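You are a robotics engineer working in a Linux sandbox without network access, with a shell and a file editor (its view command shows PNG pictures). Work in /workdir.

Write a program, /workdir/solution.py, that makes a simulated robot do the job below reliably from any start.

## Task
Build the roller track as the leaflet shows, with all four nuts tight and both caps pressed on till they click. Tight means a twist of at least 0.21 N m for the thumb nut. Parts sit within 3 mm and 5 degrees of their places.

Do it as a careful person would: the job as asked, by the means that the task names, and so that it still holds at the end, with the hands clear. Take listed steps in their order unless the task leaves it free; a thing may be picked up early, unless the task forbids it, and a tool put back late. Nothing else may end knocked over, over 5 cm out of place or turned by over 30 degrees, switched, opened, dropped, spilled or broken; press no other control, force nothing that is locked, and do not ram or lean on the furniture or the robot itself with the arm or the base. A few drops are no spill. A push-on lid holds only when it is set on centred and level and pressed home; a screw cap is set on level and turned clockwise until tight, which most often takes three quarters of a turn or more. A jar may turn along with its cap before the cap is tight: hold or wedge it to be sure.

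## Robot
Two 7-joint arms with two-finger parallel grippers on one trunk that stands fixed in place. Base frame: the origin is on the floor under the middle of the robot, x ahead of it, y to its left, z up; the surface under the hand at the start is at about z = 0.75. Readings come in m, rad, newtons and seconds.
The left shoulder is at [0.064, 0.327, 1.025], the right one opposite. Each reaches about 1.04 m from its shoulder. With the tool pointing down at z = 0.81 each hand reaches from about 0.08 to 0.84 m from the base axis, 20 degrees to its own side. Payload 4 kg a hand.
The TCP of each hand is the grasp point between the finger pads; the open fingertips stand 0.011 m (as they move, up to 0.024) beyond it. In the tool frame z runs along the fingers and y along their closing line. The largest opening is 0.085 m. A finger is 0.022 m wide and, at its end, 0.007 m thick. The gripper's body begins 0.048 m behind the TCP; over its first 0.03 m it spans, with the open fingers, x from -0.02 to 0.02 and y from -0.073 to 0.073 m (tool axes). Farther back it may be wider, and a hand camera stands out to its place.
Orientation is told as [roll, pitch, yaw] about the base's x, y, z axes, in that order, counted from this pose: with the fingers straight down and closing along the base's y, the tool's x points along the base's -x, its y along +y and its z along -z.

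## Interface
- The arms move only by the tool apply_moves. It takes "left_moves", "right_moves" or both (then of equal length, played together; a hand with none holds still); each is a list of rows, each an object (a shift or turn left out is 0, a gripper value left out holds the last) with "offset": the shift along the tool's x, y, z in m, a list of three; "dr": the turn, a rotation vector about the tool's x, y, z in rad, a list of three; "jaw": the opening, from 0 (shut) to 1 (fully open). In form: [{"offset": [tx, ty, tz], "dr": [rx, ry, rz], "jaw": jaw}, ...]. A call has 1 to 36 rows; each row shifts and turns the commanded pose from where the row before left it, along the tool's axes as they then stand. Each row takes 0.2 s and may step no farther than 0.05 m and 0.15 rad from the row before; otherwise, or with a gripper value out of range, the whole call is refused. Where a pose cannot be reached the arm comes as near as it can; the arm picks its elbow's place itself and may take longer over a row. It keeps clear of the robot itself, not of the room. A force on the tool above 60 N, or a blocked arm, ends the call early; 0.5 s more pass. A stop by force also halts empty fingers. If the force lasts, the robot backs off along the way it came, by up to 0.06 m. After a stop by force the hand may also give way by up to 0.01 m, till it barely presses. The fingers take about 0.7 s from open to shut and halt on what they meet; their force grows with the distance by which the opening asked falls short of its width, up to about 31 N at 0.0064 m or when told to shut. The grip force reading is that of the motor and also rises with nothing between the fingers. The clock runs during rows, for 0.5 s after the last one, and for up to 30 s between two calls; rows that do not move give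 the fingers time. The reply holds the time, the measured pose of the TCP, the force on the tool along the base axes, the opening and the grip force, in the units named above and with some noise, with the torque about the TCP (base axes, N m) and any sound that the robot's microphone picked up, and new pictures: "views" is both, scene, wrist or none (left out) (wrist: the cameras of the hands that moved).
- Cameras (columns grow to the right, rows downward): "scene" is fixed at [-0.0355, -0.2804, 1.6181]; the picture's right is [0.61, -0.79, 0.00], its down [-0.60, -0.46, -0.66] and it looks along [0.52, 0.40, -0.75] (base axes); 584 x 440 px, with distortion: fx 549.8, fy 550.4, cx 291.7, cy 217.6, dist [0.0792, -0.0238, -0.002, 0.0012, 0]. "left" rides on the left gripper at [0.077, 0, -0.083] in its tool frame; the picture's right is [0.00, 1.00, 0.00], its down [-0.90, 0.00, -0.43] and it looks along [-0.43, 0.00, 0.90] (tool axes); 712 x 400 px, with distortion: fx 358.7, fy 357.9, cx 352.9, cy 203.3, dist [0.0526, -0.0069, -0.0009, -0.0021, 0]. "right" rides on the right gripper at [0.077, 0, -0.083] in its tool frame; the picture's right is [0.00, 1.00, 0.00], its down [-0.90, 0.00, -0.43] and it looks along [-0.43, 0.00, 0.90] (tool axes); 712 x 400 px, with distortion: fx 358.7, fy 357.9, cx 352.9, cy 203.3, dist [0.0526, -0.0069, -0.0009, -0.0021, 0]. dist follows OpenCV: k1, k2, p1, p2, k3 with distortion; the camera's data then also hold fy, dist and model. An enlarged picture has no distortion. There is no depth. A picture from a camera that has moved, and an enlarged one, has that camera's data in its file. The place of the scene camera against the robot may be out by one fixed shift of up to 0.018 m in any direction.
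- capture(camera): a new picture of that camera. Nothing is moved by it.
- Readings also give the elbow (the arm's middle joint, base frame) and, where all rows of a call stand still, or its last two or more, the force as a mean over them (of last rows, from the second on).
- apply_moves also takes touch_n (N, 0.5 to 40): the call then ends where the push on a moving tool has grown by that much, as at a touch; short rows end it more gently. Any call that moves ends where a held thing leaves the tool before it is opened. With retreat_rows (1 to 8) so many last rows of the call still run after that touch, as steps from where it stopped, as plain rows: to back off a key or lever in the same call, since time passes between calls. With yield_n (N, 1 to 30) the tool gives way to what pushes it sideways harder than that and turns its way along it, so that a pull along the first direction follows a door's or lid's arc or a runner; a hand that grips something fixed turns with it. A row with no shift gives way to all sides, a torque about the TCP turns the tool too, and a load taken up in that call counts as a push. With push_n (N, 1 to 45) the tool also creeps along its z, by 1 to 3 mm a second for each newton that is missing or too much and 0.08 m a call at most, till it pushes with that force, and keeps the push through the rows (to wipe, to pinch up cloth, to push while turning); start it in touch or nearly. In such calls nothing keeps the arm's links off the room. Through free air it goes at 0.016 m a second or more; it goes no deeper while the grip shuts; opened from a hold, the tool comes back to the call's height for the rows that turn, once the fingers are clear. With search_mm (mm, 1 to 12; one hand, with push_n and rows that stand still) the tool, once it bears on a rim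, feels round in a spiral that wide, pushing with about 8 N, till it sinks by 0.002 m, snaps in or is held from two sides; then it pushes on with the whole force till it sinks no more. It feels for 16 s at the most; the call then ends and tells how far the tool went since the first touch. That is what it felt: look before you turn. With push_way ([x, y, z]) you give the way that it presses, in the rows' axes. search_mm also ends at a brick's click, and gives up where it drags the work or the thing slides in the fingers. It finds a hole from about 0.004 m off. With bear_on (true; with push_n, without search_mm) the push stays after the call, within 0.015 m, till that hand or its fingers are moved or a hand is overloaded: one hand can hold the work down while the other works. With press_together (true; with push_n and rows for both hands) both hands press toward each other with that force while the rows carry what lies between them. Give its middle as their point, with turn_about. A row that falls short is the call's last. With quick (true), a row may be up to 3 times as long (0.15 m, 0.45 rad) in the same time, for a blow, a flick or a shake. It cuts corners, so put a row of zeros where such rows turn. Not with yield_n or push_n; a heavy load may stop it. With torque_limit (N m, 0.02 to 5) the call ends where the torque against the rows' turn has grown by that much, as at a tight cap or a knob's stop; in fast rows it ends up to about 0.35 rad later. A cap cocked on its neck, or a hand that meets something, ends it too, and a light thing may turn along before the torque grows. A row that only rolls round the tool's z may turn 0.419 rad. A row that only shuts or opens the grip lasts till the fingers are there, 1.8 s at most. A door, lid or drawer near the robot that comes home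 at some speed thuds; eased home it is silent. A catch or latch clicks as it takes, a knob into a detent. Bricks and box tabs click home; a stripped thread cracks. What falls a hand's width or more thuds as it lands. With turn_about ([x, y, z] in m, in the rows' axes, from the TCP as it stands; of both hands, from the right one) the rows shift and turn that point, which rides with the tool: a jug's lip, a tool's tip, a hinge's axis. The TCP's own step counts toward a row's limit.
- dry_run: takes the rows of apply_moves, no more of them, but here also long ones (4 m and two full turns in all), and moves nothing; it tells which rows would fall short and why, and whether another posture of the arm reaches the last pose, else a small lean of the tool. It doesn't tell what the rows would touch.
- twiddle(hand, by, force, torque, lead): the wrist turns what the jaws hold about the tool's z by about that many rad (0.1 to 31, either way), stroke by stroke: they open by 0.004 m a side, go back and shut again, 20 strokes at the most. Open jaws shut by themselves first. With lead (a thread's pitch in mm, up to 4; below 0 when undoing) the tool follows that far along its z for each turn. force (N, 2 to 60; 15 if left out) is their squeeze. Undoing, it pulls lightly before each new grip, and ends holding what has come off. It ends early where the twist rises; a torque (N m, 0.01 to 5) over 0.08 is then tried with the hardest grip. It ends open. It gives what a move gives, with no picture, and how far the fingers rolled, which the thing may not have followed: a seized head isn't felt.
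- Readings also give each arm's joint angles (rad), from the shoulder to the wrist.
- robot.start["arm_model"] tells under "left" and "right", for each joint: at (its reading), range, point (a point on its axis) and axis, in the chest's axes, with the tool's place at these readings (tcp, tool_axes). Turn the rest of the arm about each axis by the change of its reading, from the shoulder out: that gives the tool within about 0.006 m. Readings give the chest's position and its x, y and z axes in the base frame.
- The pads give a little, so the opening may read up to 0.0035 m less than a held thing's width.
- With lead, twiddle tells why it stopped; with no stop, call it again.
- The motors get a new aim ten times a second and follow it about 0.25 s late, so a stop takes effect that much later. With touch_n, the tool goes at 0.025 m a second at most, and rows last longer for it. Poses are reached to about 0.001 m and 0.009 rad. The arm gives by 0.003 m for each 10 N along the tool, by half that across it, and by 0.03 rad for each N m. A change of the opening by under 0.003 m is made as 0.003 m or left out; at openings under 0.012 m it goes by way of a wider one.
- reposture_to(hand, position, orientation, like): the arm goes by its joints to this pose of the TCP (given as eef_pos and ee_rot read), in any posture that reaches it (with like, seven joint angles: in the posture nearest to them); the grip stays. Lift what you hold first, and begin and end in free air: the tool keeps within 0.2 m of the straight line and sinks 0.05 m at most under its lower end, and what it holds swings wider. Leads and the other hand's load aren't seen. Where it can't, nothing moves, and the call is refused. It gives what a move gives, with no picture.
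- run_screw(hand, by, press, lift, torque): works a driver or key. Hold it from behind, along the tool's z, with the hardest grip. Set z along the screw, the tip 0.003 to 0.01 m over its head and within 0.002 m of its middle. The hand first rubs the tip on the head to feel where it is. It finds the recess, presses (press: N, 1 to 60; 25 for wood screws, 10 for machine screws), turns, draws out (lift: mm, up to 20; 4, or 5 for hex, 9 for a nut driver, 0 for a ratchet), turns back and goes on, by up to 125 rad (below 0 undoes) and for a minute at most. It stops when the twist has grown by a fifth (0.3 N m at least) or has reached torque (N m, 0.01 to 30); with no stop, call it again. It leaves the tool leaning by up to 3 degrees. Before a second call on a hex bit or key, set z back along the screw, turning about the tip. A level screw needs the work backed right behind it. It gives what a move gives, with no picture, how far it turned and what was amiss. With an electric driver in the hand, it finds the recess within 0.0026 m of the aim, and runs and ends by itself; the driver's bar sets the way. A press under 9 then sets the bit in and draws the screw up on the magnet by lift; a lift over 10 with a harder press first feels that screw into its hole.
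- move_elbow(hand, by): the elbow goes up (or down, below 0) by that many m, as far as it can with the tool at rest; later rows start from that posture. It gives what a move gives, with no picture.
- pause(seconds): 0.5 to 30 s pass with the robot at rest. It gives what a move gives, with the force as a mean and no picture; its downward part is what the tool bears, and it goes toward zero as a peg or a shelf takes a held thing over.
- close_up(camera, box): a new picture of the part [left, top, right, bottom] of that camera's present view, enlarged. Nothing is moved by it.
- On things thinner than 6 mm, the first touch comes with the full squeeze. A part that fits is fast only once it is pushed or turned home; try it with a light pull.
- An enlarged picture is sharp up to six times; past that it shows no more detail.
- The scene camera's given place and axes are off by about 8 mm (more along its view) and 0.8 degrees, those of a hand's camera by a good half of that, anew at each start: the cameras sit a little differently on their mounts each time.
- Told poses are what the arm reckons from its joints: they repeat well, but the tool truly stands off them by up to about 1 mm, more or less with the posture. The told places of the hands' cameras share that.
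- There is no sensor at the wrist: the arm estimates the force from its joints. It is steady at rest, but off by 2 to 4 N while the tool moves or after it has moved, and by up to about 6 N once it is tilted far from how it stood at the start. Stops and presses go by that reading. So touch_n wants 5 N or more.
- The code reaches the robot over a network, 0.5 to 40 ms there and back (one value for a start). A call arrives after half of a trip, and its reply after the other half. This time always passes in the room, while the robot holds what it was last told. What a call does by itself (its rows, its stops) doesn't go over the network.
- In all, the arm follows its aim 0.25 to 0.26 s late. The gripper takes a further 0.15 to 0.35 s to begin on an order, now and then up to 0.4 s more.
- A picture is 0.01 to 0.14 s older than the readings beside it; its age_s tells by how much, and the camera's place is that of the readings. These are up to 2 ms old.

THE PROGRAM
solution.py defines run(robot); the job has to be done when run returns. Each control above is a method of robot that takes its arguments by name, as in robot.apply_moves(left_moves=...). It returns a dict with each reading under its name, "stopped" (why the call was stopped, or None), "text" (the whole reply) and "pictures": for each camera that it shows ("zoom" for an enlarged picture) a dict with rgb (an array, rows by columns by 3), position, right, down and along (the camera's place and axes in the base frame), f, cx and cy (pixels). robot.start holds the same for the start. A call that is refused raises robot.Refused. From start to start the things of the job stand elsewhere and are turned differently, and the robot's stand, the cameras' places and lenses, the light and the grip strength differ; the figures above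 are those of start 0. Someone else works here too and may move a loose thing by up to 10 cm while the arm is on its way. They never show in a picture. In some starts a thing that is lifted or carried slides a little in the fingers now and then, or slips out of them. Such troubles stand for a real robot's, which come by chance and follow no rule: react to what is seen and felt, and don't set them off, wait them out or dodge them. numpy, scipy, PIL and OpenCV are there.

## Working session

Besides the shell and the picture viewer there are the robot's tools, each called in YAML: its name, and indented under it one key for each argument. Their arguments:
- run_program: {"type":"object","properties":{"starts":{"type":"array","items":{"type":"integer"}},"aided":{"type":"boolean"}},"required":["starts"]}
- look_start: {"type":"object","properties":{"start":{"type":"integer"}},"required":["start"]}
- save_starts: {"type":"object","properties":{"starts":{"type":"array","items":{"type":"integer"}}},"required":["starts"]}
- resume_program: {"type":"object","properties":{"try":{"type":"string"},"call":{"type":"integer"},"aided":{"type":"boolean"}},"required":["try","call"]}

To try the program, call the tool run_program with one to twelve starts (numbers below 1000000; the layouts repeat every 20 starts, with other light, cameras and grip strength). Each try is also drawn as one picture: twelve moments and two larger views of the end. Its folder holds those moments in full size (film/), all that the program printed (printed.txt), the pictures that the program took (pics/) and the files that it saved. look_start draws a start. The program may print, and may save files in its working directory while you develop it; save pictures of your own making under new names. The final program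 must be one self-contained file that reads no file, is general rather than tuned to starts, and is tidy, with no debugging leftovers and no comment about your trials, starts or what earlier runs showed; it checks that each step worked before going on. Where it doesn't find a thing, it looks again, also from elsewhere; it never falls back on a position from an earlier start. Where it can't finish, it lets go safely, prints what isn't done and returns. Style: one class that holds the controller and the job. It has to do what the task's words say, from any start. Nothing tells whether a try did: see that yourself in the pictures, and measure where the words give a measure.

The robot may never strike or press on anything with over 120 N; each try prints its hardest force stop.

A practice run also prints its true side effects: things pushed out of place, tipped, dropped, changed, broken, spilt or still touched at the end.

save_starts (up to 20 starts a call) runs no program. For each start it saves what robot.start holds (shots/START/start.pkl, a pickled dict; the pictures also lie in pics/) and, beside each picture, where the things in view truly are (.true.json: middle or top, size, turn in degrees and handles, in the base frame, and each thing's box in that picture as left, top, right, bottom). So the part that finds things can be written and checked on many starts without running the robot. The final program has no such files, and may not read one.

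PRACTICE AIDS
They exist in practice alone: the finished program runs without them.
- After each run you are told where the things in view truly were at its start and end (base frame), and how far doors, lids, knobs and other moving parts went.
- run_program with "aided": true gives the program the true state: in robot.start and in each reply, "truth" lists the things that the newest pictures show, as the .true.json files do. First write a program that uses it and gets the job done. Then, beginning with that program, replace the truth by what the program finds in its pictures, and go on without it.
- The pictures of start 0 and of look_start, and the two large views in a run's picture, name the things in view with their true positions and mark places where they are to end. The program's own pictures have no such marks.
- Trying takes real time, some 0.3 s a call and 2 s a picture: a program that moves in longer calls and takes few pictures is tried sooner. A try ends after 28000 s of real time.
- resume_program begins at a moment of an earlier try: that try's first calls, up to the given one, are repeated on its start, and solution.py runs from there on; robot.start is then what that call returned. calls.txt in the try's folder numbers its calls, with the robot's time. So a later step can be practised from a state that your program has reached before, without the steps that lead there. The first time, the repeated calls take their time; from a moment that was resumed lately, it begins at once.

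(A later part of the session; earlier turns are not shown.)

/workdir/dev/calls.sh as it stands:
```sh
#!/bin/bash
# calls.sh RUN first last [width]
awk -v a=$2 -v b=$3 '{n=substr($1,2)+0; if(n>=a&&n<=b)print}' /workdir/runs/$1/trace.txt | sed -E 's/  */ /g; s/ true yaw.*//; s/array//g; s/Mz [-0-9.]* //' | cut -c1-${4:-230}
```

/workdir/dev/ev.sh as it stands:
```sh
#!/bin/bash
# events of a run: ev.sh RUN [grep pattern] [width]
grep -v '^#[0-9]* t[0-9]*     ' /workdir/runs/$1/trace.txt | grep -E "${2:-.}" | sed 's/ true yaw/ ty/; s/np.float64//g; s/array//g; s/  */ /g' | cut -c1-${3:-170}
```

run_program:
  starts: [58,60,61,62,63,64,65,66,67,72,73,75]
  aided: true

```text
start 58: the program ran to its end; ended at 1461 s after 495 calls; force stops 0; side effects: none; picture: runs/015_start58/film.png
truly, at the start (base frame, m): track frame middle [0.61, 0.075, 0.797], turned -90.0 degrees; steel roller middle [0.42, 0.375, 0.774], turned 0.0 degrees; steel roller middle [0.474, 0.375, 0.774], turned 0.0 degrees; steel roller middle [0.528, 0.375, 0.774], turned 0.0 degrees; steel roller middle [0.582, 0.375, 0.774], turned 0.0 degrees; steel roller middle [0.636, 0.375, 0.774], turned 0.0 degrees; steel roller middle [0.69, 0.375, 0.774], turned 0.0 degrees; guide rail middle [0.47, 0.08, 0.765], turned -90.0 degrees; guide rail middle [0.418, 0.08, 0.765], turned -90.0 degrees; end stop middle [0.692, -0.152, 0.773], turned -85.0 degrees; thumb nut middle [0.673, -0.205, 0.766], turned -5.0 degrees; thumb nut middle [0.43, -0.292, 0.766], turned 160.0 degrees; peg cap middle [0.745, -0.069, 0.758], turned 144.0 degrees; thumb nut middle [0.729, -0.217, 0.759], turned 26.0 degrees; thumb nut middle [0.729, -0.286, 0.759], turned -10.0 degrees; peg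 cap middle [0.412, -0.338, 0.758], turned -97.0 degrees
truly, at the end (base frame, m): track frame middle [0.573, 0.078, 0.797], turned -88.0 degrees; steel roller middle [0.57, 0.218, 0.792], turned -88.0 degrees; steel roller middle [0.571, 0.168, 0.792], turned -88.0 degrees; steel roller middle [0.573, 0.118, 0.792], turned -88.0 degrees; steel roller middle [0.576, 0.019, 0.792], turned -88.0 degrees; steel roller middle [0.578, -0.031, 0.792], turned -88.0 degrees; steel roller middle [0.574, 0.068, 0.792], turned -88.0 degrees; guide rail middle [0.487, 0.091, 0.805], turned -89.0 degrees; guide rail middle [0.657, 0.095, 0.805], turned -88.0 degrees; end stop middle [0.577, -0.074, 0.813], turned -88.0 degrees; thumb nut middle [0.49, -0.009, 0.82], turned -127.0 degrees; thumb nut middle [0.66, -0.004, 0.82], turned -91.0 degrees; peg cap middle [0.532, -0.076, 0.836], turned 119.0 degrees; thumb nut middle [0.654, 0.195, 0.82], turned 51.0 degrees; thumb nut middle [0.485, 0.191, 0.82], turned 8.0 degrees; peg cap middle [0.622, -0.074, 0.836], turned -71.0 degrees
truly, parts that move: flat sock carton first long base flap turns from 90 (shut) to 0 (open) degrees: 0 at the start, 0 to 0 on the way, 0 at the end; flat cup carton second long base flap turns from 90 (shut) to 0 (open) degrees: 0 at the start, 0 to 0 on the way, 0 at the end; flat cup carton first short base flap turns from 90 (shut) to 0 (open) degrees: 0.1 at the start, 0.1 to 0.1 on the way, 0.1 at the end; used tissue carton first long base flap turns from 90 (shut) to 0 (open) degrees: -9.8 at the start, -9.8 to -9.8 on the way, -9.8 at the end
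At 1318 s: the cap is not where it was.
sim 1460.5 real 2338 calls 495

start 60: the program ran to its end; ended at 1623 s after 550 calls; force stops 0; side effects: none; picture: runs/015_start60/film.png
truly, at the start (base frame, m): track frame middle [0.51, 0.125, 0.797], turned -90.0 degrees; steel roller middle [0.32, 0.425, 0.774], turned 0.0 degrees; steel roller middle [0.374, 0.425, 0.774], turned 0.0 degrees; steel roller middle [0.428, 0.425, 0.774], turned 0.0 degrees; steel roller middle [0.482, 0.425, 0.774], turned 0.0 degrees; steel roller middle [0.536, 0.425, 0.774], turned 0.0 degrees; steel roller middle [0.59, 0.425, 0.774], turned 0.0 degrees; guide rail middle [0.37, 0.13, 0.765], turned -90.0 degrees; guide rail middle [0.318, 0.13, 0.765], turned -90.0 degrees; end stop middle [0.378, -0.102, 0.773], turned -101.0 degrees; thumb nut middle [0.363, -0.17, 0.766], turned 109.0 degrees; thumb nut middle [0.626, -0.27, 0.762], turned -45.0 degrees; peg cap middle [0.657, -0.069, 0.758], turned 140.0 degrees; thumb nut middle [0.579, -0.155, 0.766], turned 29.0 degrees; thumb nut middle [0.506, -0.291, 0.758], turned 33.0 degrees; peg cap middle [0.551, -0.252, 0.766], turned 159.0 degrees
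truly, at the end (base frame, m): track frame middle [0.51, 0.125, 0.797], turned -90.0 degrees; steel roller middle [0.51, 0.265, 0.792], turned -90.0 degrees; steel roller middle [0.511, 0.215, 0.792], turned -90.0 degrees; steel roller middle [0.51, 0.115, 0.792], turned -90.0 degrees; steel roller middle [0.51, 0.065, 0.792], turned 90.0 degrees; steel roller middle [0.509, 0.015, 0.792], turned -90.0 degrees; steel roller middle [0.509, 0.165, 0.792], turned -90.0 degrees; guide rail middle [0.595, 0.139, 0.805], turned -90.0 degrees; guide rail middle [0.426, 0.14, 0.805], turned -90.0 degrees; end stop middle [0.51, -0.028, 0.813], turned -90.0 degrees; thumb nut middle [0.425, 0.24, 0.82], turned 141.0 degrees; thumb nut middle [0.595, 0.04, 0.82], turned -56.0 degrees; thumb nut middle [0.425, 0.04, 0.82], turned 112.0 degrees; thumb nut middle [0.595, 0.24, 0.82], turned 17.0 degrees; peg cap middle [0.555, -0.028, 0.836], turned 164.0 degrees; marker pen middle [0.605, 0.625, 0.759], turned 7.0 degrees
truly, parts that move: used tissue carton first short base flap turns from 90 (shut) to 0 (open) degrees: -8.8 at the start, -8.8 to -8.8 on the way, -8.8 at the end; flat cup carton first short base flap turns from 90 (shut) to 0 (open) degrees: 0.1 at the start, 0.1 to 0.1 on the way, 0.1 at the end; used tissue carton first long base flap turns from 90 (shut) to 0 (open) degrees: -9.8 at the start, -9.8 to -9.8 on the way, -9.8 at the end; flat cup carton second long base flap turns from 90 (shut) to 0 (open) degrees: 0 at the start, 0 to 0 on the way, 0 at the end; flat sock carton first long base flap turns from 90 (shut) to 0 (open) degrees: 0 at the start, 0 to 0 on the way, 0 at the end; flat biscuit carton first long base flap turns from 90 (shut) to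 0 (open) degrees: 0 at the start, 0 to 0 on the way, 0 at the end; flat cup carton first long base flap turns from 90 (shut) to 0 (open) degrees: 0 at the start, 0 to 0 on the way, 0 at the end; flat sock carton first short base flap turns from 90 (shut) to 0 (open) degrees: 0 at the start, 0 to 0 on the way, 0 at the end
At 149 s: INJECTED drop of roller.
At 351 s: INJECTED drop of guide rail.
sim 1622.5 real 2416 calls 550

start 61: the program ran to its end; ended at 1483 s after 459 calls; force stops 0; side effects: none; picture: runs/015_start61/film.png
truly, at the start (base frame, m): track frame middle [0.56, 0.075, 0.797], turned -90.0 degrees; steel roller middle [0.37, 0.375, 0.774], turned 0.0 degrees; steel roller middle [0.424, 0.375, 0.774], turned 0.0 degrees; steel roller middle [0.478, 0.375, 0.774], turned 0.0 degrees; steel roller middle [0.532, 0.375, 0.774], turned 0.0 degrees; steel roller middle [0.586, 0.375, 0.774], turned 0.0 degrees; steel roller middle [0.64, 0.375, 0.774], turned 0.0 degrees; guide rail middle [0.42, 0.08, 0.765], turned -90.0 degrees; guide rail middle [0.368, 0.08, 0.765], turned -90.0 degrees; end stop middle [0.709, -0.176, 0.77], turned -93.0 degrees; thumb nut middle [0.457, -0.142, 0.766], turned 144.0 degrees; thumb nut middle [0.652, -0.26, 0.766], turned 10.0 degrees; peg cap middle [0.538, -0.161, 0.766], turned 3.0 degrees; thumb nut middle [0.399, -0.242, 0.766], turned 150.0 degrees; thumb nut middle [0.463, -0.342, 0.758], turned 98.0 degrees; peg cap middle [0.381, -0.296, 0.766], turned -102.0 degrees
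truly, at the end (base frame, m): track frame middle [0.56, 0.075, 0.797], turned -90.0 degrees; steel roller middle [0.561, 0.214, 0.792], turned -91.0 degrees; steel roller middle [0.56, 0.164, 0.792], turned -90.0 degrees; steel roller middle [0.559, 0.114, 0.792], turned -91.0 degrees; steel roller middle [0.56, 0.015, 0.792], turned -90.0 degrees; steel roller middle [0.561, -0.036, 0.792], turned -90.0 degrees; steel roller middle [0.561, 0.064, 0.792], turned -91.0 degrees; guide rail middle [0.474, 0.089, 0.805], turned -90.0 degrees; guide rail middle [0.644, 0.089, 0.805], turned -90.0 degrees; end stop middle [0.56, -0.079, 0.813], turned -90.0 degrees; thumb nut middle [0.475, -0.01, 0.82], turned -161.0 degrees; thumb nut middle [0.475, 0.19, 0.82], turned -10.0 degrees; peg cap middle [0.515, -0.078, 0.836], turned 43.0 degrees; thumb nut middle [0.645, -0.01, 0.82], turned -86.0 degrees; thumb nut middle [0.645, 0.19, 0.82], turned 126.0 degrees; peg cap middle [0.605, -0.078, 0.836], turned -49.0 degrees
truly, parts that move: used tissue carton first long base flap turns from 90 (shut) to 0 (open) degrees: -9.8 at the start, -9.8 to -9.8 on the way, -9.8 at the end; flat cup carton second long base flap turns from 90 (shut) to 0 (open) degrees: 0 at the start, 0 to 0 on the way, 0 at the end; flat sock carton first long base flap turns from 90 (shut) to 0 (open) degrees: 0 at the start, 0 to 0 on the way, 0 at the end; flat cup carton first short base flap turns from 90 (shut) to 0 (open) degrees: 0.1 at the start, 0.1 to 0.1 on the way, 0.1 at the end
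At 118 s: INJECTED drop of roller.
sim 1483.2 real 2317 calls 459

start 62: the program ran to its end; ended at 2100 s after 794 calls; force stops 0; side effects: none; picture: runs/015_start62/film.png
truly, at the start (base frame, m): track frame middle [0.71, -0.025, 0.797], turned -90.0 degrees; steel roller middle [0.52, 0.275, 0.774], turned 0.0 degrees; steel roller middle [0.574, 0.275, 0.774], turned 0.0 degrees; steel roller middle [0.628, 0.275, 0.774], turned 0.0 degrees; steel roller middle [0.682, 0.275, 0.774], turned 0.0 degrees; steel roller middle [0.736, 0.275, 0.774], turned 0.0 degrees; steel roller middle [0.79, 0.275, 0.774], turned 0.0 degrees; guide rail middle [0.57, -0.02, 0.765], turned -90.0 degrees; guide rail middle [0.518, -0.02, 0.765], turned -90.0 degrees; end stop middle [0.685, -0.248, 0.773], turned -90.0 degrees; thumb nut middle [0.585, -0.252, 0.766], turned 115.0 degrees; thumb nut middle [0.69, -0.36, 0.766], turned -49.0 degrees; peg cap middle [0.702, -0.288, 0.766], turned -146.0 degrees; thumb nut middle [0.858, -0.209, 0.758], turned -102.0 degrees; thumb nut middle [0.765, -0.439, 0.758], turned -4.0 degrees; peg cap middle [0.688, -0.432, 0.758], turned 7.0 degrees
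truly, at the end (base frame, m): track frame middle [0.612, -0.023, 0.797], turned -89.0 degrees; steel roller middle [0.611, 0.117, 0.792], turned -89.0 degrees; steel roller middle [0.612, 0.067, 0.792], turned -89.0 degrees; steel roller middle [0.613, 0.017, 0.792], turned -89.0 degrees; steel roller middle [0.614, -0.082, 0.792], turned -89.0 degrees; steel roller middle [0.616, -0.132, 0.792], turned -89.0 degrees; steel roller middle [0.614, -0.032, 0.792], turned 91.0 degrees; guide rail middle [0.526, -0.009, 0.805], turned -89.0 degrees; guide rail middle [0.697, -0.007, 0.805], turned -89.0 degrees; end stop middle [0.615, -0.176, 0.813], turned -88.0 degrees; thumb nut middle [0.699, -0.106, 0.82], turned -64.0 degrees; thumb nut middle [0.524, 0.09, 0.82], turned 16.0 degrees; peg cap middle [0.57, -0.177, 0.836], turned 137.0 degrees; thumb nut middle [0.529, -0.11, 0.82], turned -154.0 degrees; thumb nut middle [0.694, 0.094, 0.82], turned 36.0 degrees; peg cap middle [0.66, -0.175, 0.836], turned -114.0 degrees
truly, parts that move: flat cup carton first short base flap turns from 90 (shut) to 0 (open) degrees: 0.1 at the start, 0.1 to 0.1 on the way, 0.1 at the end; flat tea carton first short base flap turns from 90 (shut) to 0 (open) degrees: 0.1 at the start, 0.1 to 0.1 on the way, 0.1 at the end; used tissue carton first short base flap turns from 90 (shut) to 0 (open) degrees: -8.8 at the start, -8.8 to -8.8 on the way, -8.8 at the end; flat cup carton second long base flap turns from 90 (shut) to 0 (open) degrees: 0 at the start, 0 to 0 on the way, 0 at the end; used tissue carton first long base flap turns from 90 (shut) to 0 (open) degrees: -9.8 at the start, -9.8 to -9.8 on the way, -9.8 at the end; flat sock carton second long base flap turns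 from 90 (shut) to 0 (open) degrees: -0 at the start, -0 to -0 on the way, -0 at the end
At 469 s: the right hand did not get where it was going (stopped in row 7 (right hand): the held thing left the tool; the commanded pose is now the measured one).
At 630 s: INJECTED drop of thumb nut.
At 1664 s: INJECTED drop of cap.
At 1761 s: the cap is not where it was.
At 1831 s: the cap does not sit in the fingers as it should.
At 1924 s: the right hand did not get where it was going (None).
sim 2100.3 real 3067 calls 794

start 63: the program ran to its end; ended at 1542 s after 515 calls; force stops 0; side effects: none; picture: runs/015_start63/film.png
truly, at the start (base frame, m): track frame middle [0.66, 0.075, 0.797], turned -90.0 degrees; steel roller middle [0.47, 0.375, 0.774], turned 0.0 degrees; steel roller middle [0.524, 0.375, 0.774], turned 0.0 degrees; steel roller middle [0.578, 0.375, 0.774], turned 0.0 degrees; steel roller middle [0.632, 0.375, 0.774], turned 0.0 degrees; steel roller middle [0.686, 0.375, 0.774], turned 0.0 degrees; steel roller middle [0.74, 0.375, 0.774], turned 0.0 degrees; guide rail middle [0.52, 0.08, 0.765], turned -90.0 degrees; guide rail middle [0.468, 0.08, 0.765], turned -90.0 degrees; end stop middle [0.762, -0.13, 0.773], turned 90.0 degrees; thumb nut middle [0.512, -0.131, 0.766], turned -175.0 degrees; thumb nut middle [0.699, -0.341, 0.758], turned 95.0 degrees; peg cap middle [0.481, -0.236, 0.766], turned 161.0 degrees; thumb nut middle [0.607, -0.159, 0.766], turned 169.0 degrees; thumb nut middle [0.465, -0.111, 0.766], turned -138.0 degrees; peg cap middle [0.79, -0.328, 0.758], turned -158.0 degrees
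truly, at the end (base frame, m): track frame middle [0.574, 0.074, 0.797], turned -90.0 degrees; steel roller middle [0.576, 0.214, 0.792], turned -90.0 degrees; steel roller middle [0.576, 0.164, 0.792], turned -90.0 degrees; steel roller middle [0.576, 0.114, 0.792], turned -90.0 degrees; steel roller middle [0.575, 0.015, 0.792], turned -90.0 degrees; steel roller middle [0.575, -0.036, 0.792], turned -90.0 degrees; steel roller middle [0.575, 0.065, 0.792], turned -90.0 degrees; guide rail middle [0.488, 0.091, 0.805], turned -90.0 degrees; guide rail middle [0.659, 0.088, 0.805], turned -90.0 degrees; end stop middle [0.573, -0.079, 0.813], turned 90.0 degrees; thumb nut middle [0.489, -0.01, 0.82], turned -133.0 degrees; thumb nut middle [0.659, 0.189, 0.82], turned 128.0 degrees; peg cap middle [0.528, -0.078, 0.836], turned -143.0 degrees; thumb nut middle [0.489, 0.19, 0.82], turned -176.0 degrees; thumb nut middle [0.658, -0.011, 0.82], turned 6.0 degrees; peg cap middle [0.618, -0.079, 0.836], turned -164.0 degrees
truly, parts that move: flat cup carton second long base flap turns from 90 (shut) to 0 (open) degrees: 0 at the start, 0 to 0 on the way, 0 at the end; flat cup carton first short base flap turns from 90 (shut) to 0 (open) degrees: 0.1 at the start, 0.1 to 0.1 on the way, 0.1 at the end; used tissue carton first long base flap turns from 90 (shut) to 0 (open) degrees: -9.8 at the start, -9.8 to -9.8 on the way, -9.8 at the end
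sim 1541.8 real 2379 calls 515

start 64: the program ran to its end; ended at 2072 s after 778 calls; force stops 0; side effects: none; picture: runs/015_start64/film.png
truly, at the start (base frame, m): track frame middle [0.71, -0.075, 0.797], turned -90.0 degrees; steel roller middle [0.52, 0.225, 0.774], turned 0.0 degrees; steel roller middle [0.574, 0.225, 0.774], turned 0.0 degrees; steel roller middle [0.628, 0.225, 0.774], turned 0.0 degrees; steel roller middle [0.682, 0.225, 0.774], turned 0.0 degrees; steel roller middle [0.736, 0.225, 0.774], turned 0.0 degrees; steel roller middle [0.79, 0.225, 0.774], turned 0.0 degrees; guide rail middle [0.57, -0.07, 0.765], turned -90.0 degrees; guide rail middle [0.518, -0.07, 0.765], turned -90.0 degrees; end stop middle [0.582, -0.316, 0.773], turned -34.0 degrees; thumb nut middle [0.859, -0.222, 0.758], turned 149.0 degrees; thumb nut middle [0.784, -0.442, 0.766], turned -83.0 degrees; peg cap middle [0.726, -0.338, 0.766], turned -23.0 degrees; thumb nut middle [0.812, -0.382, 0.766], turned -177.0 degrees; thumb nut middle [0.498, -0.352, 0.766], turned 52.0 degrees; peg cap middle [0.643, -0.414, 0.766], turned 28.0 degrees
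truly, at the end (base frame, m): track frame middle [0.59, -0.073, 0.797], turned -89.0 degrees; steel roller middle [0.589, 0.067, 0.792], turned 91.0 degrees; steel roller middle [0.59, 0.017, 0.792], turned -89.0 degrees; steel roller middle [0.591, -0.033, 0.792], turned -89.0 degrees; steel roller middle [0.593, -0.132, 0.792], turned -89.0 degrees; steel roller middle [0.595, -0.182, 0.792], turned -89.0 degrees; steel roller middle [0.593, -0.083, 0.792], turned -88.0 degrees; guide rail middle [0.504, -0.06, 0.805], turned -89.0 degrees; guide rail middle [0.675, -0.055, 0.805], turned -89.0 degrees; end stop middle [0.594, -0.226, 0.813], turned 91.0 degrees; thumb nut middle [0.503, 0.04, 0.82], turned 153.0 degrees; thumb nut middle [0.673, 0.044, 0.82], turned -32.0 degrees; peg cap middle [0.549, -0.227, 0.836], turned -110.0 degrees; thumb nut middle [0.677, -0.156, 0.82], turned 179.0 degrees; thumb nut middle [0.507, -0.16, 0.82], turned -57.0 degrees; peg cap middle [0.639, -0.225, 0.836], turned -166.0 degrees
truly, parts that move: flat cup carton first short base flap turns from 90 (shut) to 0 (open) degrees: 0.1 at the start, 0.1 to 0.1 on the way, 0.1 at the end; flat cup carton second long base flap turns from 90 (shut) to 0 (open) degrees: 0 at the start, 0 to 0 on the way, 0 at the end; flat sock carton second long base flap turns from 90 (shut) to 0 (open) degrees: -0 at the start, -0 to -0 on the way, -0 at the end; flat sock carton first long base flap turns from 90 (shut) to 0 (open) degrees: 0 at the start, 0 to 0 on the way, 0 at the end
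At 1432 s: the fingers did not close on the end stop as they should.
At 1500 s: INJECTED drop of end stop.
At 1599 s: the right hand did not get where it was going (None).
At 1727 s: the end stop is not where it was.
At 1909 s: INJECTED drop of cap.
sim 2072.4 real 2983 calls 778

start 65: the program ran to its end; ended at 1706 s after 604 calls; force stops 0; side effects: none; picture: runs/015_start65/film.png
truly, at the start (base frame, m): track frame middle [0.668, 0.078, 0.797], turned -90.0 degrees; steel roller middle [0.479, 0.379, 0.774], turned 0.0 degrees; steel roller middle [0.533, 0.379, 0.774], turned 0.0 degrees; steel roller middle [0.587, 0.378, 0.774], turned 0.0 degrees; steel roller middle [0.641, 0.378, 0.774], turned 0.0 degrees; steel roller middle [0.695, 0.378, 0.774], turned 0.0 degrees; steel roller middle [0.749, 0.378, 0.774], turned 0.0 degrees; guide rail middle [0.528, 0.084, 0.765], turned -90.0 degrees; guide rail middle [0.476, 0.084, 0.765], turned -90.0 degrees; end stop middle [0.793, -0.232, 0.771], turned -145.0 degrees; thumb nut middle [0.705, -0.126, 0.766], turned 81.0 degrees; thumb nut middle [0.566, -0.312, 0.766], turned 12.0 degrees; peg cap middle [0.509, -0.09, 0.766], turned 51.0 degrees; thumb nut middle [0.556, -0.151, 0.766], turned 119.0 degrees; thumb nut middle [0.751, -0.338, 0.758], turned -25.0 degrees; peg cap middle [0.453, -0.191, 0.766], turned 79.0 degrees
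truly, at the end (base frame, m): track frame middle [0.572, 0.078, 0.797], turned -89.0 degrees; steel roller middle [0.572, 0.218, 0.792], turned -89.0 degrees; steel roller middle [0.573, 0.168, 0.792], turned -89.0 degrees; steel roller middle [0.574, 0.119, 0.792], turned -89.0 degrees; steel roller middle [0.575, 0.019, 0.792], turned -89.0 degrees; steel roller middle [0.576, -0.031, 0.792], turned -89.0 degrees; steel roller middle [0.574, 0.069, 0.792], turned -89.0 degrees; guide rail middle [0.486, 0.092, 0.805], turned -89.0 degrees; guide rail middle [0.657, 0.096, 0.805], turned -89.0 degrees; end stop middle [0.574, -0.075, 0.813], turned -89.0 degrees; thumb nut middle [0.486, 0.192, 0.82], turned -15.0 degrees; thumb nut middle [0.658, -0.005, 0.82], turned 28.0 degrees; peg cap middle [0.529, -0.075, 0.836], turned -142.0 degrees; thumb nut middle [0.488, -0.008, 0.82], turned -164.0 degrees; thumb nut middle [0.656, 0.195, 0.82], turned -15.0 degrees; peg cap middle [0.619, -0.074, 0.836], turned 86.0 degrees
At 481 s: the thumb nut is not where it was.
At 1498 s: the right hand did not get where it was going (stopped in row 5 (right hand): the held thing left the tool; the commanded pose is now the measured one).
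sim 1706.1 real 2610 calls 604

start 66: the program ran to its end; ended at 1631 s after 575 calls; force stops 0; side effects: none; picture: runs/015_start66/film.png
truly, at the start (base frame, m): track frame middle [0.71, -0.025, 0.797], turned -90.0 degrees; steel roller middle [0.52, 0.275, 0.774], turned 0.0 degrees; steel roller middle [0.574, 0.275, 0.774], turned 0.0 degrees; steel roller middle [0.628, 0.275, 0.774], turned 0.0 degrees; steel roller middle [0.682, 0.275, 0.774], turned 0.0 degrees; steel roller middle [0.736, 0.275, 0.774], turned 0.0 degrees; steel roller middle [0.79, 0.275, 0.774], turned 0.0 degrees; guide rail middle [0.57, -0.02, 0.765], turned -90.0 degrees; guide rail middle [0.518, -0.02, 0.765], turned -90.0 degrees; end stop middle [0.685, -0.248, 0.773], turned -90.0 degrees; thumb nut middle [0.791, -0.264, 0.766], turned 6.0 degrees; thumb nut middle [0.508, -0.413, 0.766], turned -62.0 degrees; peg cap middle [0.551, -0.246, 0.766], turned -91.0 degrees; thumb nut middle [0.522, -0.302, 0.766], turned -166.0 degrees; thumb nut middle [0.839, -0.359, 0.758], turned 11.0 degrees; peg cap middle [0.741, -0.374, 0.766], turned 52.0 degrees
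truly, at the end (base frame, m): track frame middle [0.614, -0.02, 0.797], turned -89.0 degrees; steel roller middle [0.613, 0.119, 0.792], turned -88.0 degrees; steel roller middle [0.614, 0.07, 0.792], turned -89.0 degrees; steel roller middle [0.615, 0.019, 0.792], turned -88.0 degrees; steel roller middle [0.618, -0.08, 0.792], turned -89.0 degrees; steel roller middle [0.619, -0.13, 0.792], turned -88.0 degrees; steel roller middle [0.617, -0.03, 0.792], turned 91.0 degrees; guide rail middle [0.529, -0.006, 0.805], turned -89.0 degrees; guide rail middle [0.7, -0.002, 0.805], turned -88.0 degrees; end stop middle [0.619, -0.173, 0.813], turned 92.0 degrees; thumb nut middle [0.527, 0.093, 0.82], turned -13.0 degrees; thumb nut middle [0.697, 0.097, 0.82], turned 9.0 degrees; peg cap middle [0.573, -0.174, 0.836], turned -117.0 degrees; thumb nut middle [0.532, -0.107, 0.82], turned 45.0 degrees; thumb nut middle [0.702, -0.103, 0.82], turned 6.0 degrees; peg cap middle [0.663, -0.172, 0.836], turned 28.0 degrees
At 480 s: INJECTED drop of thumb nut.
At 1456 s: INJECTED drop of end stop.
sim 1631.0 real 2550 calls 575

start 67: the program ran to its end; ended at 1492 s after 494 calls; force stops 0; side effects: none; picture: runs/015_start67/film.png
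truly, at the start (base frame, m): track frame middle [0.51, 0.025, 0.797], turned -90.0 degrees; steel roller middle [0.32, 0.325, 0.774], turned 0.0 degrees; steel roller middle [0.374, 0.325, 0.774], turned 0.0 degrees; steel roller middle [0.428, 0.325, 0.774], turned 0.0 degrees; steel roller middle [0.482, 0.325, 0.774], turned 0.0 degrees; steel roller middle [0.536, 0.325, 0.774], turned 0.0 degrees; steel roller middle [0.59, 0.325, 0.774], turned 0.0 degrees; guide rail middle [0.37, 0.03, 0.765], turned -90.0 degrees; guide rail middle [0.318, 0.03, 0.765], turned -90.0 degrees; end stop middle [0.481, -0.167, 0.773], turned 88.0 degrees; thumb nut middle [0.429, -0.28, 0.766], turned -117.0 degrees; thumb nut middle [0.282, -0.158, 0.761], turned 122.0 degrees; peg cap middle [0.657, -0.207, 0.758], turned -79.0 degrees; thumb nut middle [0.656, -0.139, 0.758], turned 10.0 degrees; peg cap middle [0.441, -0.366, 0.766], turned 123.0 degrees; track board middle [0.455, 0.03, 0.763], turned -90.0 degrees
truly, at the end (base frame, m): track frame middle [0.51, 0.025, 0.797], turned -90.0 degrees; steel roller middle [0.51, 0.165, 0.792], turned -90.0 degrees; steel roller middle [0.51, 0.116, 0.792], turned 90.0 degrees; steel roller middle [0.509, 0.066, 0.792], turned -90.0 degrees; steel roller middle [0.509, -0.084, 0.792], turned -90.0 degrees; steel roller middle [0.509, 0.016, 0.792], turned -90.0 degrees; guide rail middle [0.425, 0.039, 0.805], turned -90.0 degrees; guide rail middle [0.596, 0.04, 0.805], turned -90.0 degrees; end stop middle [0.509, -0.127, 0.813], turned 90.0 degrees; thumb nut middle [0.425, 0.14, 0.82], turned -116.0 degrees; thumb nut middle [0.595, 0.14, 0.82], turned -63.0 degrees; peg cap middle [0.555, -0.128, 0.836], turned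 -170.0 degrees; marker pen middle [0.605, 0.525, 0.759], turned 7.0 degrees; new tape roll middle [0.605, 0.615, 0.774], turned -90.0 degrees
truly, parts that move: used tissue carton first short base flap turns from 90 (shut) to 0 (open) degrees: -8.8 at the start, -8.8 to -8.8 on the way, -8.8 at the end; flat cup carton first short base flap turns from 90 (shut) to 0 (open) degrees: 0.1 at the start, 0.1 to 0.1 on the way, 0.1 at the end; flat sock carton first long base flap turns from 90 (shut) to 0 (open) degrees: 0 at the start, 0 to 0 on the way, 0 at the end
At 261 s: the left hand did not get where it was going (stopped in row 4 (left hand): the held thing left the tool; the commanded pose is now the measured one).
At 469 s: no loose thumb nut is in sight.
sim 1492.5 real 2539 calls 494

start 72: the program ran to its end; ended at 1209 s after 643 calls; force stops 0; side effects: none; picture: runs/015_start72/film.png
truly, at the start (base frame, m): track frame middle [0.61, -0.025, 0.797], turned -90.0 degrees; steel roller middle [0.42, 0.275, 0.774], turned 0.0 degrees; steel roller middle [0.474, 0.275, 0.774], turned 0.0 degrees; steel roller middle [0.528, 0.275, 0.774], turned 0.0 degrees; steel roller middle [0.582, 0.275, 0.774], turned 0.0 degrees; steel roller middle [0.636, 0.275, 0.774], turned 0.0 degrees; steel roller middle [0.69, 0.275, 0.774], turned 0.0 degrees; guide rail middle [0.47, -0.02, 0.765], turned -90.0 degrees; guide rail middle [0.418, -0.02, 0.765], turned -90.0 degrees; end stop middle [0.695, -0.34, 0.773], turned 164.0 degrees; thumb nut middle [0.482, -0.258, 0.766], turned -150.0 degrees; thumb nut middle [0.505, -0.353, 0.766], turned -88.0 degrees; peg cap middle [0.582, -0.217, 0.766], turned 28.0 degrees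; thumb nut middle [0.712, -0.226, 0.766], turned -71.0 degrees; thumb nut middle [0.452, -0.429, 0.759], turned 44.0 degrees; peg cap middle [0.458, -0.381, 0.766], turned -176.0 degrees
truly, at the end (base frame, m): track frame middle [0.61, -0.025, 0.797], turned -90.0 degrees; steel roller middle [0.609, 0.115, 0.792], turned -90.0 degrees; steel roller middle [0.608, 0.065, 0.792], turned -90.0 degrees; steel roller middle [0.609, 0.015, 0.792], turned -90.0 degrees; steel roller middle [0.609, -0.086, 0.792], turned 90.0 degrees; steel roller middle [0.609, -0.136, 0.792], turned -90.0 degrees; steel roller middle [0.609, -0.035, 0.792], turned -90.0 degrees; guide rail middle [0.525, -0.009, 0.805], turned -90.0 degrees; guide rail middle [0.696, -0.01, 0.805], turned -90.0 degrees; end stop middle [0.695, -0.34, 0.773], turned 164.0 degrees; thumb nut middle [0.525, 0.09, 0.826], turned -104.0 degrees; thumb nut middle [0.695, -0.11, 0.826], turned -46.0 degrees; peg cap middle [0.582, -0.217, 0.766], turned 28.0 degrees; thumb nut middle [0.525, -0.11, 0.826], turned -153.0 degrees; thumb nut middle [0.629, -0.072, 0.766], turned -70.0 degrees; peg cap middle [0.458, -0.381, 0.766], turned -176.0 degrees
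At 288 s: the left hand did not get where it was going (stopped in row 6 (left hand): the held thing left the tool; the commanded pose is now the measured one).
At 499 s: INJECTED drop of thumb nut.
At 534 s: there is no way to grip the thumb nut as it lies.
At 594 s: there is no way to grip the thumb nut as it lies.
At 656 s: there is no way to grip the thumb nut as it lies.
At 724 s: there is no way to grip the thumb nut as it lies.
At 790 s: there is no way to grip the thumb nut as it lies.
At 857 s: there is no way to grip the thumb nut as it lies.
At 922 s: there is no way to grip the thumb nut as it lies.
At 981 s: there is no way to grip the thumb nut as it lies.
At 1041 s: there is no way to grip the thumb nut as it lies.
At 1107 s: there is no way to grip the thumb nut as it lies.
At 1171 s: there is no way to grip the thumb nut as it lies.
Not done: 4 of 4 thumb nuts.
Not done: 1 of 1 end stops.
Not done: 2 of 2 caps.
sim 1208.8 real 1548 calls 643

start 73: the program ran to its end; ended at 967 s after 522 calls; force stops 0; side effects: none; picture: runs/015_start73/film.png
truly, at the start (base frame, m): track frame middle [0.56, 0.025, 0.797], turned -90.0 degrees; steel roller middle [0.37, 0.325, 0.774], turned 0.0 degrees; steel roller middle [0.424, 0.325, 0.774], turned 0.0 degrees; steel roller middle [0.478, 0.325, 0.774], turned 0.0 degrees; steel roller middle [0.532, 0.325, 0.774], turned 0.0 degrees; steel roller middle [0.586, 0.325, 0.774], turned 0.0 degrees; steel roller middle [0.64, 0.325, 0.774], turned 0.0 degrees; guide rail middle [0.42, 0.03, 0.765], turned -90.0 degrees; guide rail middle [0.368, 0.03, 0.765], turned -90.0 degrees; end stop middle [0.691, -0.25, 0.765], turned 176.0 degrees; thumb nut middle [0.455, -0.218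, 0.766], turned 174.0 degrees; thumb nut middle [0.353, -0.276, 0.766], turned -136.0 degrees; peg cap middle [0.415, -0.205, 0.766], turned 78.0 degrees; thumb nut middle [0.539, -0.233, 0.766], turned 148.0 degrees; thumb nut middle [0.434, -0.391, 0.758], turned -125.0 degrees; peg cap middle [0.356, -0.359, 0.766], turned 39.0 degrees
truly, at the end (base frame, m): track frame middle [0.56, 0.025, 0.797], turned -90.0 degrees; steel roller middle [0.559, 0.115, 0.792], turned 90.0 degrees; steel roller middle [0.536, 0.19, 0.791], turned -72.0 degrees; steel roller middle [0.56, 0.064, 0.792], turned -90.0 degrees; steel roller middle [0.56, -0.035, 0.792], turned -90.0 degrees; steel roller middle [0.56, -0.085, 0.792], turned -90.0 degrees; steel roller middle [0.559, 0.014, 0.792], turned -90.0 degrees; guide rail middle [0.42, 0.03, 0.765], turned -90.0 degrees; guide rail middle [0.368, 0.03, 0.765], turned -90.0 degrees; end stop middle [0.691, -0.25, 0.765], turned 176.0 degrees; thumb nut middle [0.455, -0.218, 0.766], turned 174.0 degrees; thumb nut middle [0.353, -0.276, 0.766], turned -136.0 degrees; peg cap middle [0.415, -0.205, 0.766], turned 78.0 degrees; thumb nut middle [0.539, -0.233, 0.766], turned 148.0 degrees; thumb nut middle [0.434, -0.391, 0.758], turned -125.0 degrees; peg cap middle [0.356, -0.359, 0.766], turned 39.0 degrees
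At 214 s: INJECTED drop of roller.
At 303 s: no loose roller is in sight.
At 347 s: there is no way to grip the roller as it lies.
At 410 s: there is no way to grip the roller as it lies.
At 471 s: no loose roller is in sight.
At 525 s: there is no way to grip the roller as it lies.
At 581 s: there is no way to grip the roller as it lies.
At 640 s: no loose roller is in sight.
At 698 s: there is no way to grip the roller as it lies.
At 757 s: there is no way to grip the roller as it lies.
At 817 s: there is no way to grip the roller as it lies.
At 878 s: there is no way to grip the roller as it lies.
At 936 s: there is no way to grip the roller as it lies.
Not done: 1 of 6 rollers.
Not done: 2 of 2 guide rails.
Not done: 4 of 4 thumb nuts.
Not done: 1 of 1 end stops.
Not done: 2 of 2 caps.
sim 966.5 real 1213 calls 522

start 75: the program ran to its end; ended at 864 s after 492 calls; force stops 0; side effects: rt roller on the floor; picture: runs/015_start75/film.png
truly, at the start (base frame, m): track frame middle [0.61, -0.025, 0.797], turned -90.0 degrees; steel roller middle [0.42, 0.275, 0.774], turned 0.0 degrees; steel roller middle [0.474, 0.275, 0.774], turned 0.0 degrees; steel roller middle [0.528, 0.275, 0.774], turned 0.0 degrees; steel roller middle [0.582, 0.275, 0.774], turned 0.0 degrees; steel roller middle [0.636, 0.275, 0.774], turned 0.0 degrees; steel roller middle [0.69, 0.275, 0.774], turned 0.0 degrees; guide rail middle [0.47, -0.02, 0.765], turned -90.0 degrees; guide rail middle [0.417, -0.011, 0.765], turned -90.0 degrees; end stop middle [0.719, -0.342, 0.773], turned 151.0 degrees; thumb nut middle [0.607, -0.266, 0.766], turned -142.0 degrees; thumb nut middle [0.404, -0.284, 0.766], turned 162.0 degrees; peg cap middle [0.659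, -0.217, 0.766], turned -16.0 degrees; thumb nut middle [0.758, -0.244, 0.758], turned 101.0 degrees; thumb nut middle [0.445, -0.411, 0.766], turned -99.0 degrees; peg cap middle [0.577, -0.382, 0.766], turned 100.0 degrees
truly, at the end (base frame, m): track frame middle [0.61, -0.025, 0.797], turned -90.0 degrees; steel roller middle [0.136, 0.303, 0.013], turned -22.0 degrees; steel roller middle [0.611, 0.065, 0.792], turned -90.0 degrees; steel roller middle [0.609, 0.015, 0.792], turned -90.0 degrees; steel roller middle [0.61, -0.085, 0.792], turned -90.0 degrees; steel roller middle [0.611, -0.136, 0.792], turned -90.0 degrees; steel roller middle [0.609, -0.035, 0.792], turned -90.0 degrees; guide rail middle [0.47, -0.02, 0.765], turned -90.0 degrees; guide rail middle [0.417, -0.011, 0.765], turned -90.0 degrees; end stop middle [0.719, -0.342, 0.773], turned 151.0 degrees; thumb nut middle [0.607, -0.266, 0.766], turned -142.0 degrees; thumb nut middle [0.404, -0.284, 0.766], turned 162.0 degrees; peg cap middle [0.659, -0.217, 0.766], turned -16.0 degrees; thumb nut middle [0.758, -0.244, 0.758], turned 101.0 degrees; thumb nut middle [0.445, -0.411, 0.766], turned -99.0 degrees; peg cap middle [0.577, -0.382, 0.766], turned 100.0 degrees
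truly, parts that move: flat cup carton first short base flap turns from 90 (shut) to 0 (open) degrees: 0.1 at the start, 0.1 to 0.1 on the way, 0.1 at the end; flat tea carton first short base flap turns from 90 (shut) to 0 (open) degrees: 0.1 at the start, 0.1 to 0.1 on the way, 0.1 at the end
At 240 s: INJECTED drop of roller.
At 286 s: no loose roller is in sight.
At 341 s: no loose roller is in sight.
At 398 s: no loose roller is in sight.
At 454 s: no loose roller is in sight.
At 507 s: no loose roller is in sight.
At 562 s: no loose roller is in sight.
At 616 s: no loose roller is in sight.
At 672 s: no loose roller is in sight.
At 725 s: no loose roller is in sight.
At 778 s: no loose roller is in sight.
At 836 s: no loose roller is in sight.
Not done: 1 of 6 rollers.
Not done: 2 of 2 guide rails.
Not done: 4 of 4 thumb nuts.
Not done: 1 of 1 end stops.
Not done: 2 of 2 caps.
sim 863.9 real 1173 calls 492
```

```bash
cd /workdir; for r in 62 65 67 72; do for n in $(grep 'TROUBLE.*left the tool' runs/015_start$r/trace.txt | cut -d' ' -f1 | tr -d '#'); do dev/calls.sh 015_start$r $((n-1)) $n 64 | grep apply | tr '\n' ' '; echo; done; done; for r in 62 64; do n=$(grep 'TROUBLE.*(None)' runs/015_start$r/trace.txt | cut -d' ' -f1 | tr -d '#'); echo == $r; dev/calls.sh 015_start$r $((n-10)) $n 200 | tail -9; done; echo; dev/ev.sh 015_start62 'cap' 200 | grep -vE 'plan|survey' | tail -19
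```

```text
#289 t468 apply r [ 0.5834 -0.2538 0.8049] [ 0. 0. -2.1] F [-0.8 #290 t469 apply r [ 0.5405 -0.1447 0.901 ] [ 0. -0. -2.48] F [-2 
#483 t1496 apply r [ 0.793 -0.2222 0.807 ] [-0.12 -0.45 -0.92] F #484 t1498 apply r [ 0.7659 -0.2322 0.9016] [-0.08 -0.45 -0.82]  
#171 t260 apply l [0.3687 0.0307 0.8039] [ 0. -0. 1.57] F [1.1,  #172 t261 apply l [0.3896 0.0347 0.9022] [ 0. -0. 1.57] F [2.0,  
#190 t287 apply l [ 0.4167 -0.0157 0.8037] [0. 0.18 1.57] F [-0. #191 t288 apply l [ 0.5018 -0.013 0.902 ] [0.01 0.18 1.57] F [-0 
== 62
#695 t1906 apply r [ 0.607 -0.4605 0.8363] [-0.67 -0.2 1.16] F [0.3, 1.9, 1.0] w 0.0272 q [-0.8 0.8 -0.7 2.1 -0.8 -0.5 -0.8] 
#696 t1908 apply r [ 0.6069 -0.4614 0.8362] [ 0. -0.7 -0.13] F [-0.1, 1.1, 1.2] w 0.0272 q [-1. 1. -1.1 2.1 -1. -0.7 -1.6] 
#697 t1910 apply r [ 0.6069 -0.4604 0.7959] [ 0. -0.7 -0.12] F [0.0, 1.0, 1.1] w 0.0272 q [-1. 1.1 -1.1 2.1 -0.8 -0.8 -1.7] 
#698 t1912 apply r [ 0.607 -0.4597 0.7767] [ 0. -0.7 -0.13] F [-0.3, 0.9, 0.7] w 0.0272 q [-1. 1.2 -1. 2.1 -0.8 -0.8 -1.7] 
#699 t1913 apply r [ 0.6076 -0.4605 0.7768] [-0. -0.7 -0.13] F [-1.5, 1.4, 0.8] w 0.0156 q [-1. 1.2 -1. 2.1 -0.8 -0.8 -1.7] 
#700 t1914 apply r [ 0.6075 -0.4598 0.7967] [ 0. -0.7 -0.13] F [-0.6, 1.5, 0.9] w 0.0156 q [-1. 1.1 -1.1 2.1 -0.9 -0.8 -1.7] 
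#701 t1922 apply r [ 0.5968 -0.3436 0.9009] [-0.47 0.09 -2.82] F [-1.5, 2.1, 1.9] w 0.0156 q [-0.8 1.4 -1.8 1.2 -2.1 -1.6 2.9] 
#702 t1924 apply r [ 0.5949 -0.3343 0.9016] [-0.5 0.19 -2.57] F [-1.3, 0.9, 0.4] w 0.0156 q [-0.6 1.7 -2.4 1.2 -1.7 -2.1 3.1] right hand out of reach, approached as far as the arm can: row 3 (row 3: j
#702 t1924 TROUBLE the right hand did not get where it was going (None)
== 64
#521 t1578 plan end stop {'final': False} 0.4s ('right', 4.78, 'pick', ([ -3., -2., -40.]), 'place', ([ 90., -50., 0.]), 'grip', ([ 3.9, -0. , 21.9]), 0.011)
#522 t1584 apply r [ 0.5951 -0.3561 0.8434] [-0. -0.7 -0.06] F [2.2, -3.5, 0.7] w 0.0408 q [ 0.8 1. 1.3 2.2 1.1 -0.9 1.7] 
#523 t1586 apply r [ 0.5961 -0.3556 0.803 ] [ 0. -0.7 -0.06] F [0.6, -4.5, 0.3] w 0.0408 q [ 0.7 1.1 1.2 2.3 0.9 -1. 1.8] 
#524 t1587 apply r [ 0.5964 -0.3569 0.7835] [ 0. -0.7 -0.05] F [-2.1, -3.2, 2.5] w 0.0408 q [ 0.7 1.1 1.2 2.3 0.9 -1. 1.8] 
#525 t1588 apply r [ 0.5964 -0.3568 0.7836] [ 0. -0.7 -0.05] F [-2.0, -3.0, 2.1] w 0.03 q [ 0.7 1.1 1.2 2.3 0.9 -1. 1.8] 
#526 t1590 apply r [ 0.5962 -0.3562 0.8042] [ 0. -0.7 -0.05] F [2.2, -2.1, -0.8] w 0.03 q [ 0.7 1.1 1.2 2.3 0.9 -1. 1.8] 
#527 t1598 apply r [ 0.5926 -0.3146 0.9405] [0.56 0.43 2.8 ] F [-1.0, -4.2, 1.2] w 0.03 q [ 1. 1.5 2. 1.5 2.1 -1.5 -3. ] 
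#528 t1599 apply r [ 0.5911 -0.3137 0.9402] [0.52 0.52 2.62] F [-0.7, -2.8, -1.6] w 0.03 q [ 0.7 1.8 2.6 1.4 1.7 -2. -3.1] right hand out of reach, approached as far as the arm can: row 3 (row 3: join
#528 t1599 TROUBLE the right hand did not get where it was going (None)

#554 t1651 identify sup 0.72 [0.63 0.58 0.57 0.83] cap [ 0.6999 -0.2883 0.7655] z[ 0. -0. 1.] x[ 0.231 -0.973] err [-1.1 -0.3 -0.5] ty -146.0 tilt 0
#562 t1664 TROUBLE INJECTED drop of cap
#595 t1722 identify sup 0.76 [0.68 0.61 0. 0.81] cap [ 0.6364 -0.2322 0.7661] z[-0. 0. 1.] x[-0.163 0.987] err [-0.6 -0.2 0.1] ty -139.0 tilt 0
#603 t1734 inhand sup [0.68 0.69 0.69 0.69 0.4 0.42 0.37] [-0.4 -0. 0.9] [-0. 2. 0.] cap [ 0.5695 -0.1765 0.8545] z[-0. -0. 1.] x[-0.959 -0.283] err [-0.5 -0.5 -0.5] ty 138.0 tilt 0
#611 t1757 confirm True sup 0.88 [-0.3 0. -0. ] cap [ 0.5688 -0.1769 0.8376] z[-0. 0. 1.] x[1. 0.022] err [-1.2 -0.9 -0.4] ty 137.0 tilt 0
#614 t1761 identify sup 0.60 [ 0.61 0.55 0.69 -0.02] cap [ 0.6879 -0.4313 0.7583] z[ 0.15 -0.99 -0.05] x[-0.007 0.047] err [ 117.9 -255.3 -79.7] ty 137.0 tilt 0
#614 t1761 TROUBLE the cap is not where it was
#643 t1795 review True sup 0.85 [ 0. -0.1 -1.6] cap [ 0.5693 -0.1766 0.8359] z[-0. 0. 1.] x[1. 0.022] err [-0.7 -0.6 -2.1] ty 137.0 tilt 0
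#647 t1819 identify sup 0.83 [0.75 0.74 0.7 0.85] cap [ 0.6226 -0.464 0.7577] z[-0. -0. 1.] x[-0.992 -0.122] err [-0.4 0. -0.3] ty 1.0 tilt 0
#655 t1831 inhand sup [0.36 0.4 0.38 0.38 0.3 0.27 0.22] [0. 0. 0.] [ 0. 0. -0.] cap [ 0.6592 -0.1749 0.8559] z[-0.01 -0. 1. ] x[-0.961 -0.276] err [ -2.8 -0.9 -47.1] ty -56.0 tilt 4
#655 t1831 TROUBLE the cap does not sit in the fingers as it should
#690 t1874 review True sup 0.84 [-0.2 0. -0.9] cap [ 0.569 -0.1769 0.8367] z[ 0. -0. 1.] x[1. 0.022] err [-1. -0.9 -1.3] ty 137.0 tilt 0
#694 t1896 identify sup 0.75 [0.64 0.76 0.63 0.68] cap [ 0.6252 -0.4624 0.7565] z[-0.99 0.12 -0. ] x[ 0. -0.] err [-0.8 -0.4 -1.5] ty 82.0 tilt 90
#738 t1983 review True sup 0.82 [-0.3 0.6 -0.8] cap [ 0.569 -0.1766 0.8367] z[-0. 0. 1.] x[1. 0.022] err [-1. -0.6 -1.3] ty 137.0 tilt 0
#743 t2015 identify sup 0.75 [0.78 0.63 0.63 0.64] cap [ 0.6252 -0.4625 0.7571] z[-0.99 0.11 -0. ] x[ 0. -0.] err [ 0.2 -0.5 -0.9] ty 83.0 tilt 90
#756 t2042 identify sup 0.86 [0.82] cap [ 0.581 -0.2742 0.766 ] z[-0. 0. 1.] x[-0.009 1. ] err [-1. -0.2 -0. ] ty -32.0 tilt 0
#759 t2046 identify sup 0.88 [0.81 0.82] cap [ 0.5809 -0.2742 0.7658] z[0. 0. 1.] x[0.802 0.597] err [-1.1 -0.2 -0.2] ty -32.0 tilt 0
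#767 t2058 inhand sup [0.68 0.67 0.67 0.67 0.46 0.47 0.38] [0. 0.1 0.2] [ 1. 2. -0.] cap [ 0.6593 -0.1757 0.8563] z[-0. 0. 1.] x[-0.961 -0.277] err [-0.7 0.3 -0.7] ty -113.0 tilt 0
#775 t2071 confirm True sup 0.87 [-0.1 -0.3 0.1] cap [ 0.659 -0.1753 0.8377] z[-0. 0. 1.] x[1. 0.022] err [-1. -0.3 -0.3] ty -113.0 tilt 0
```

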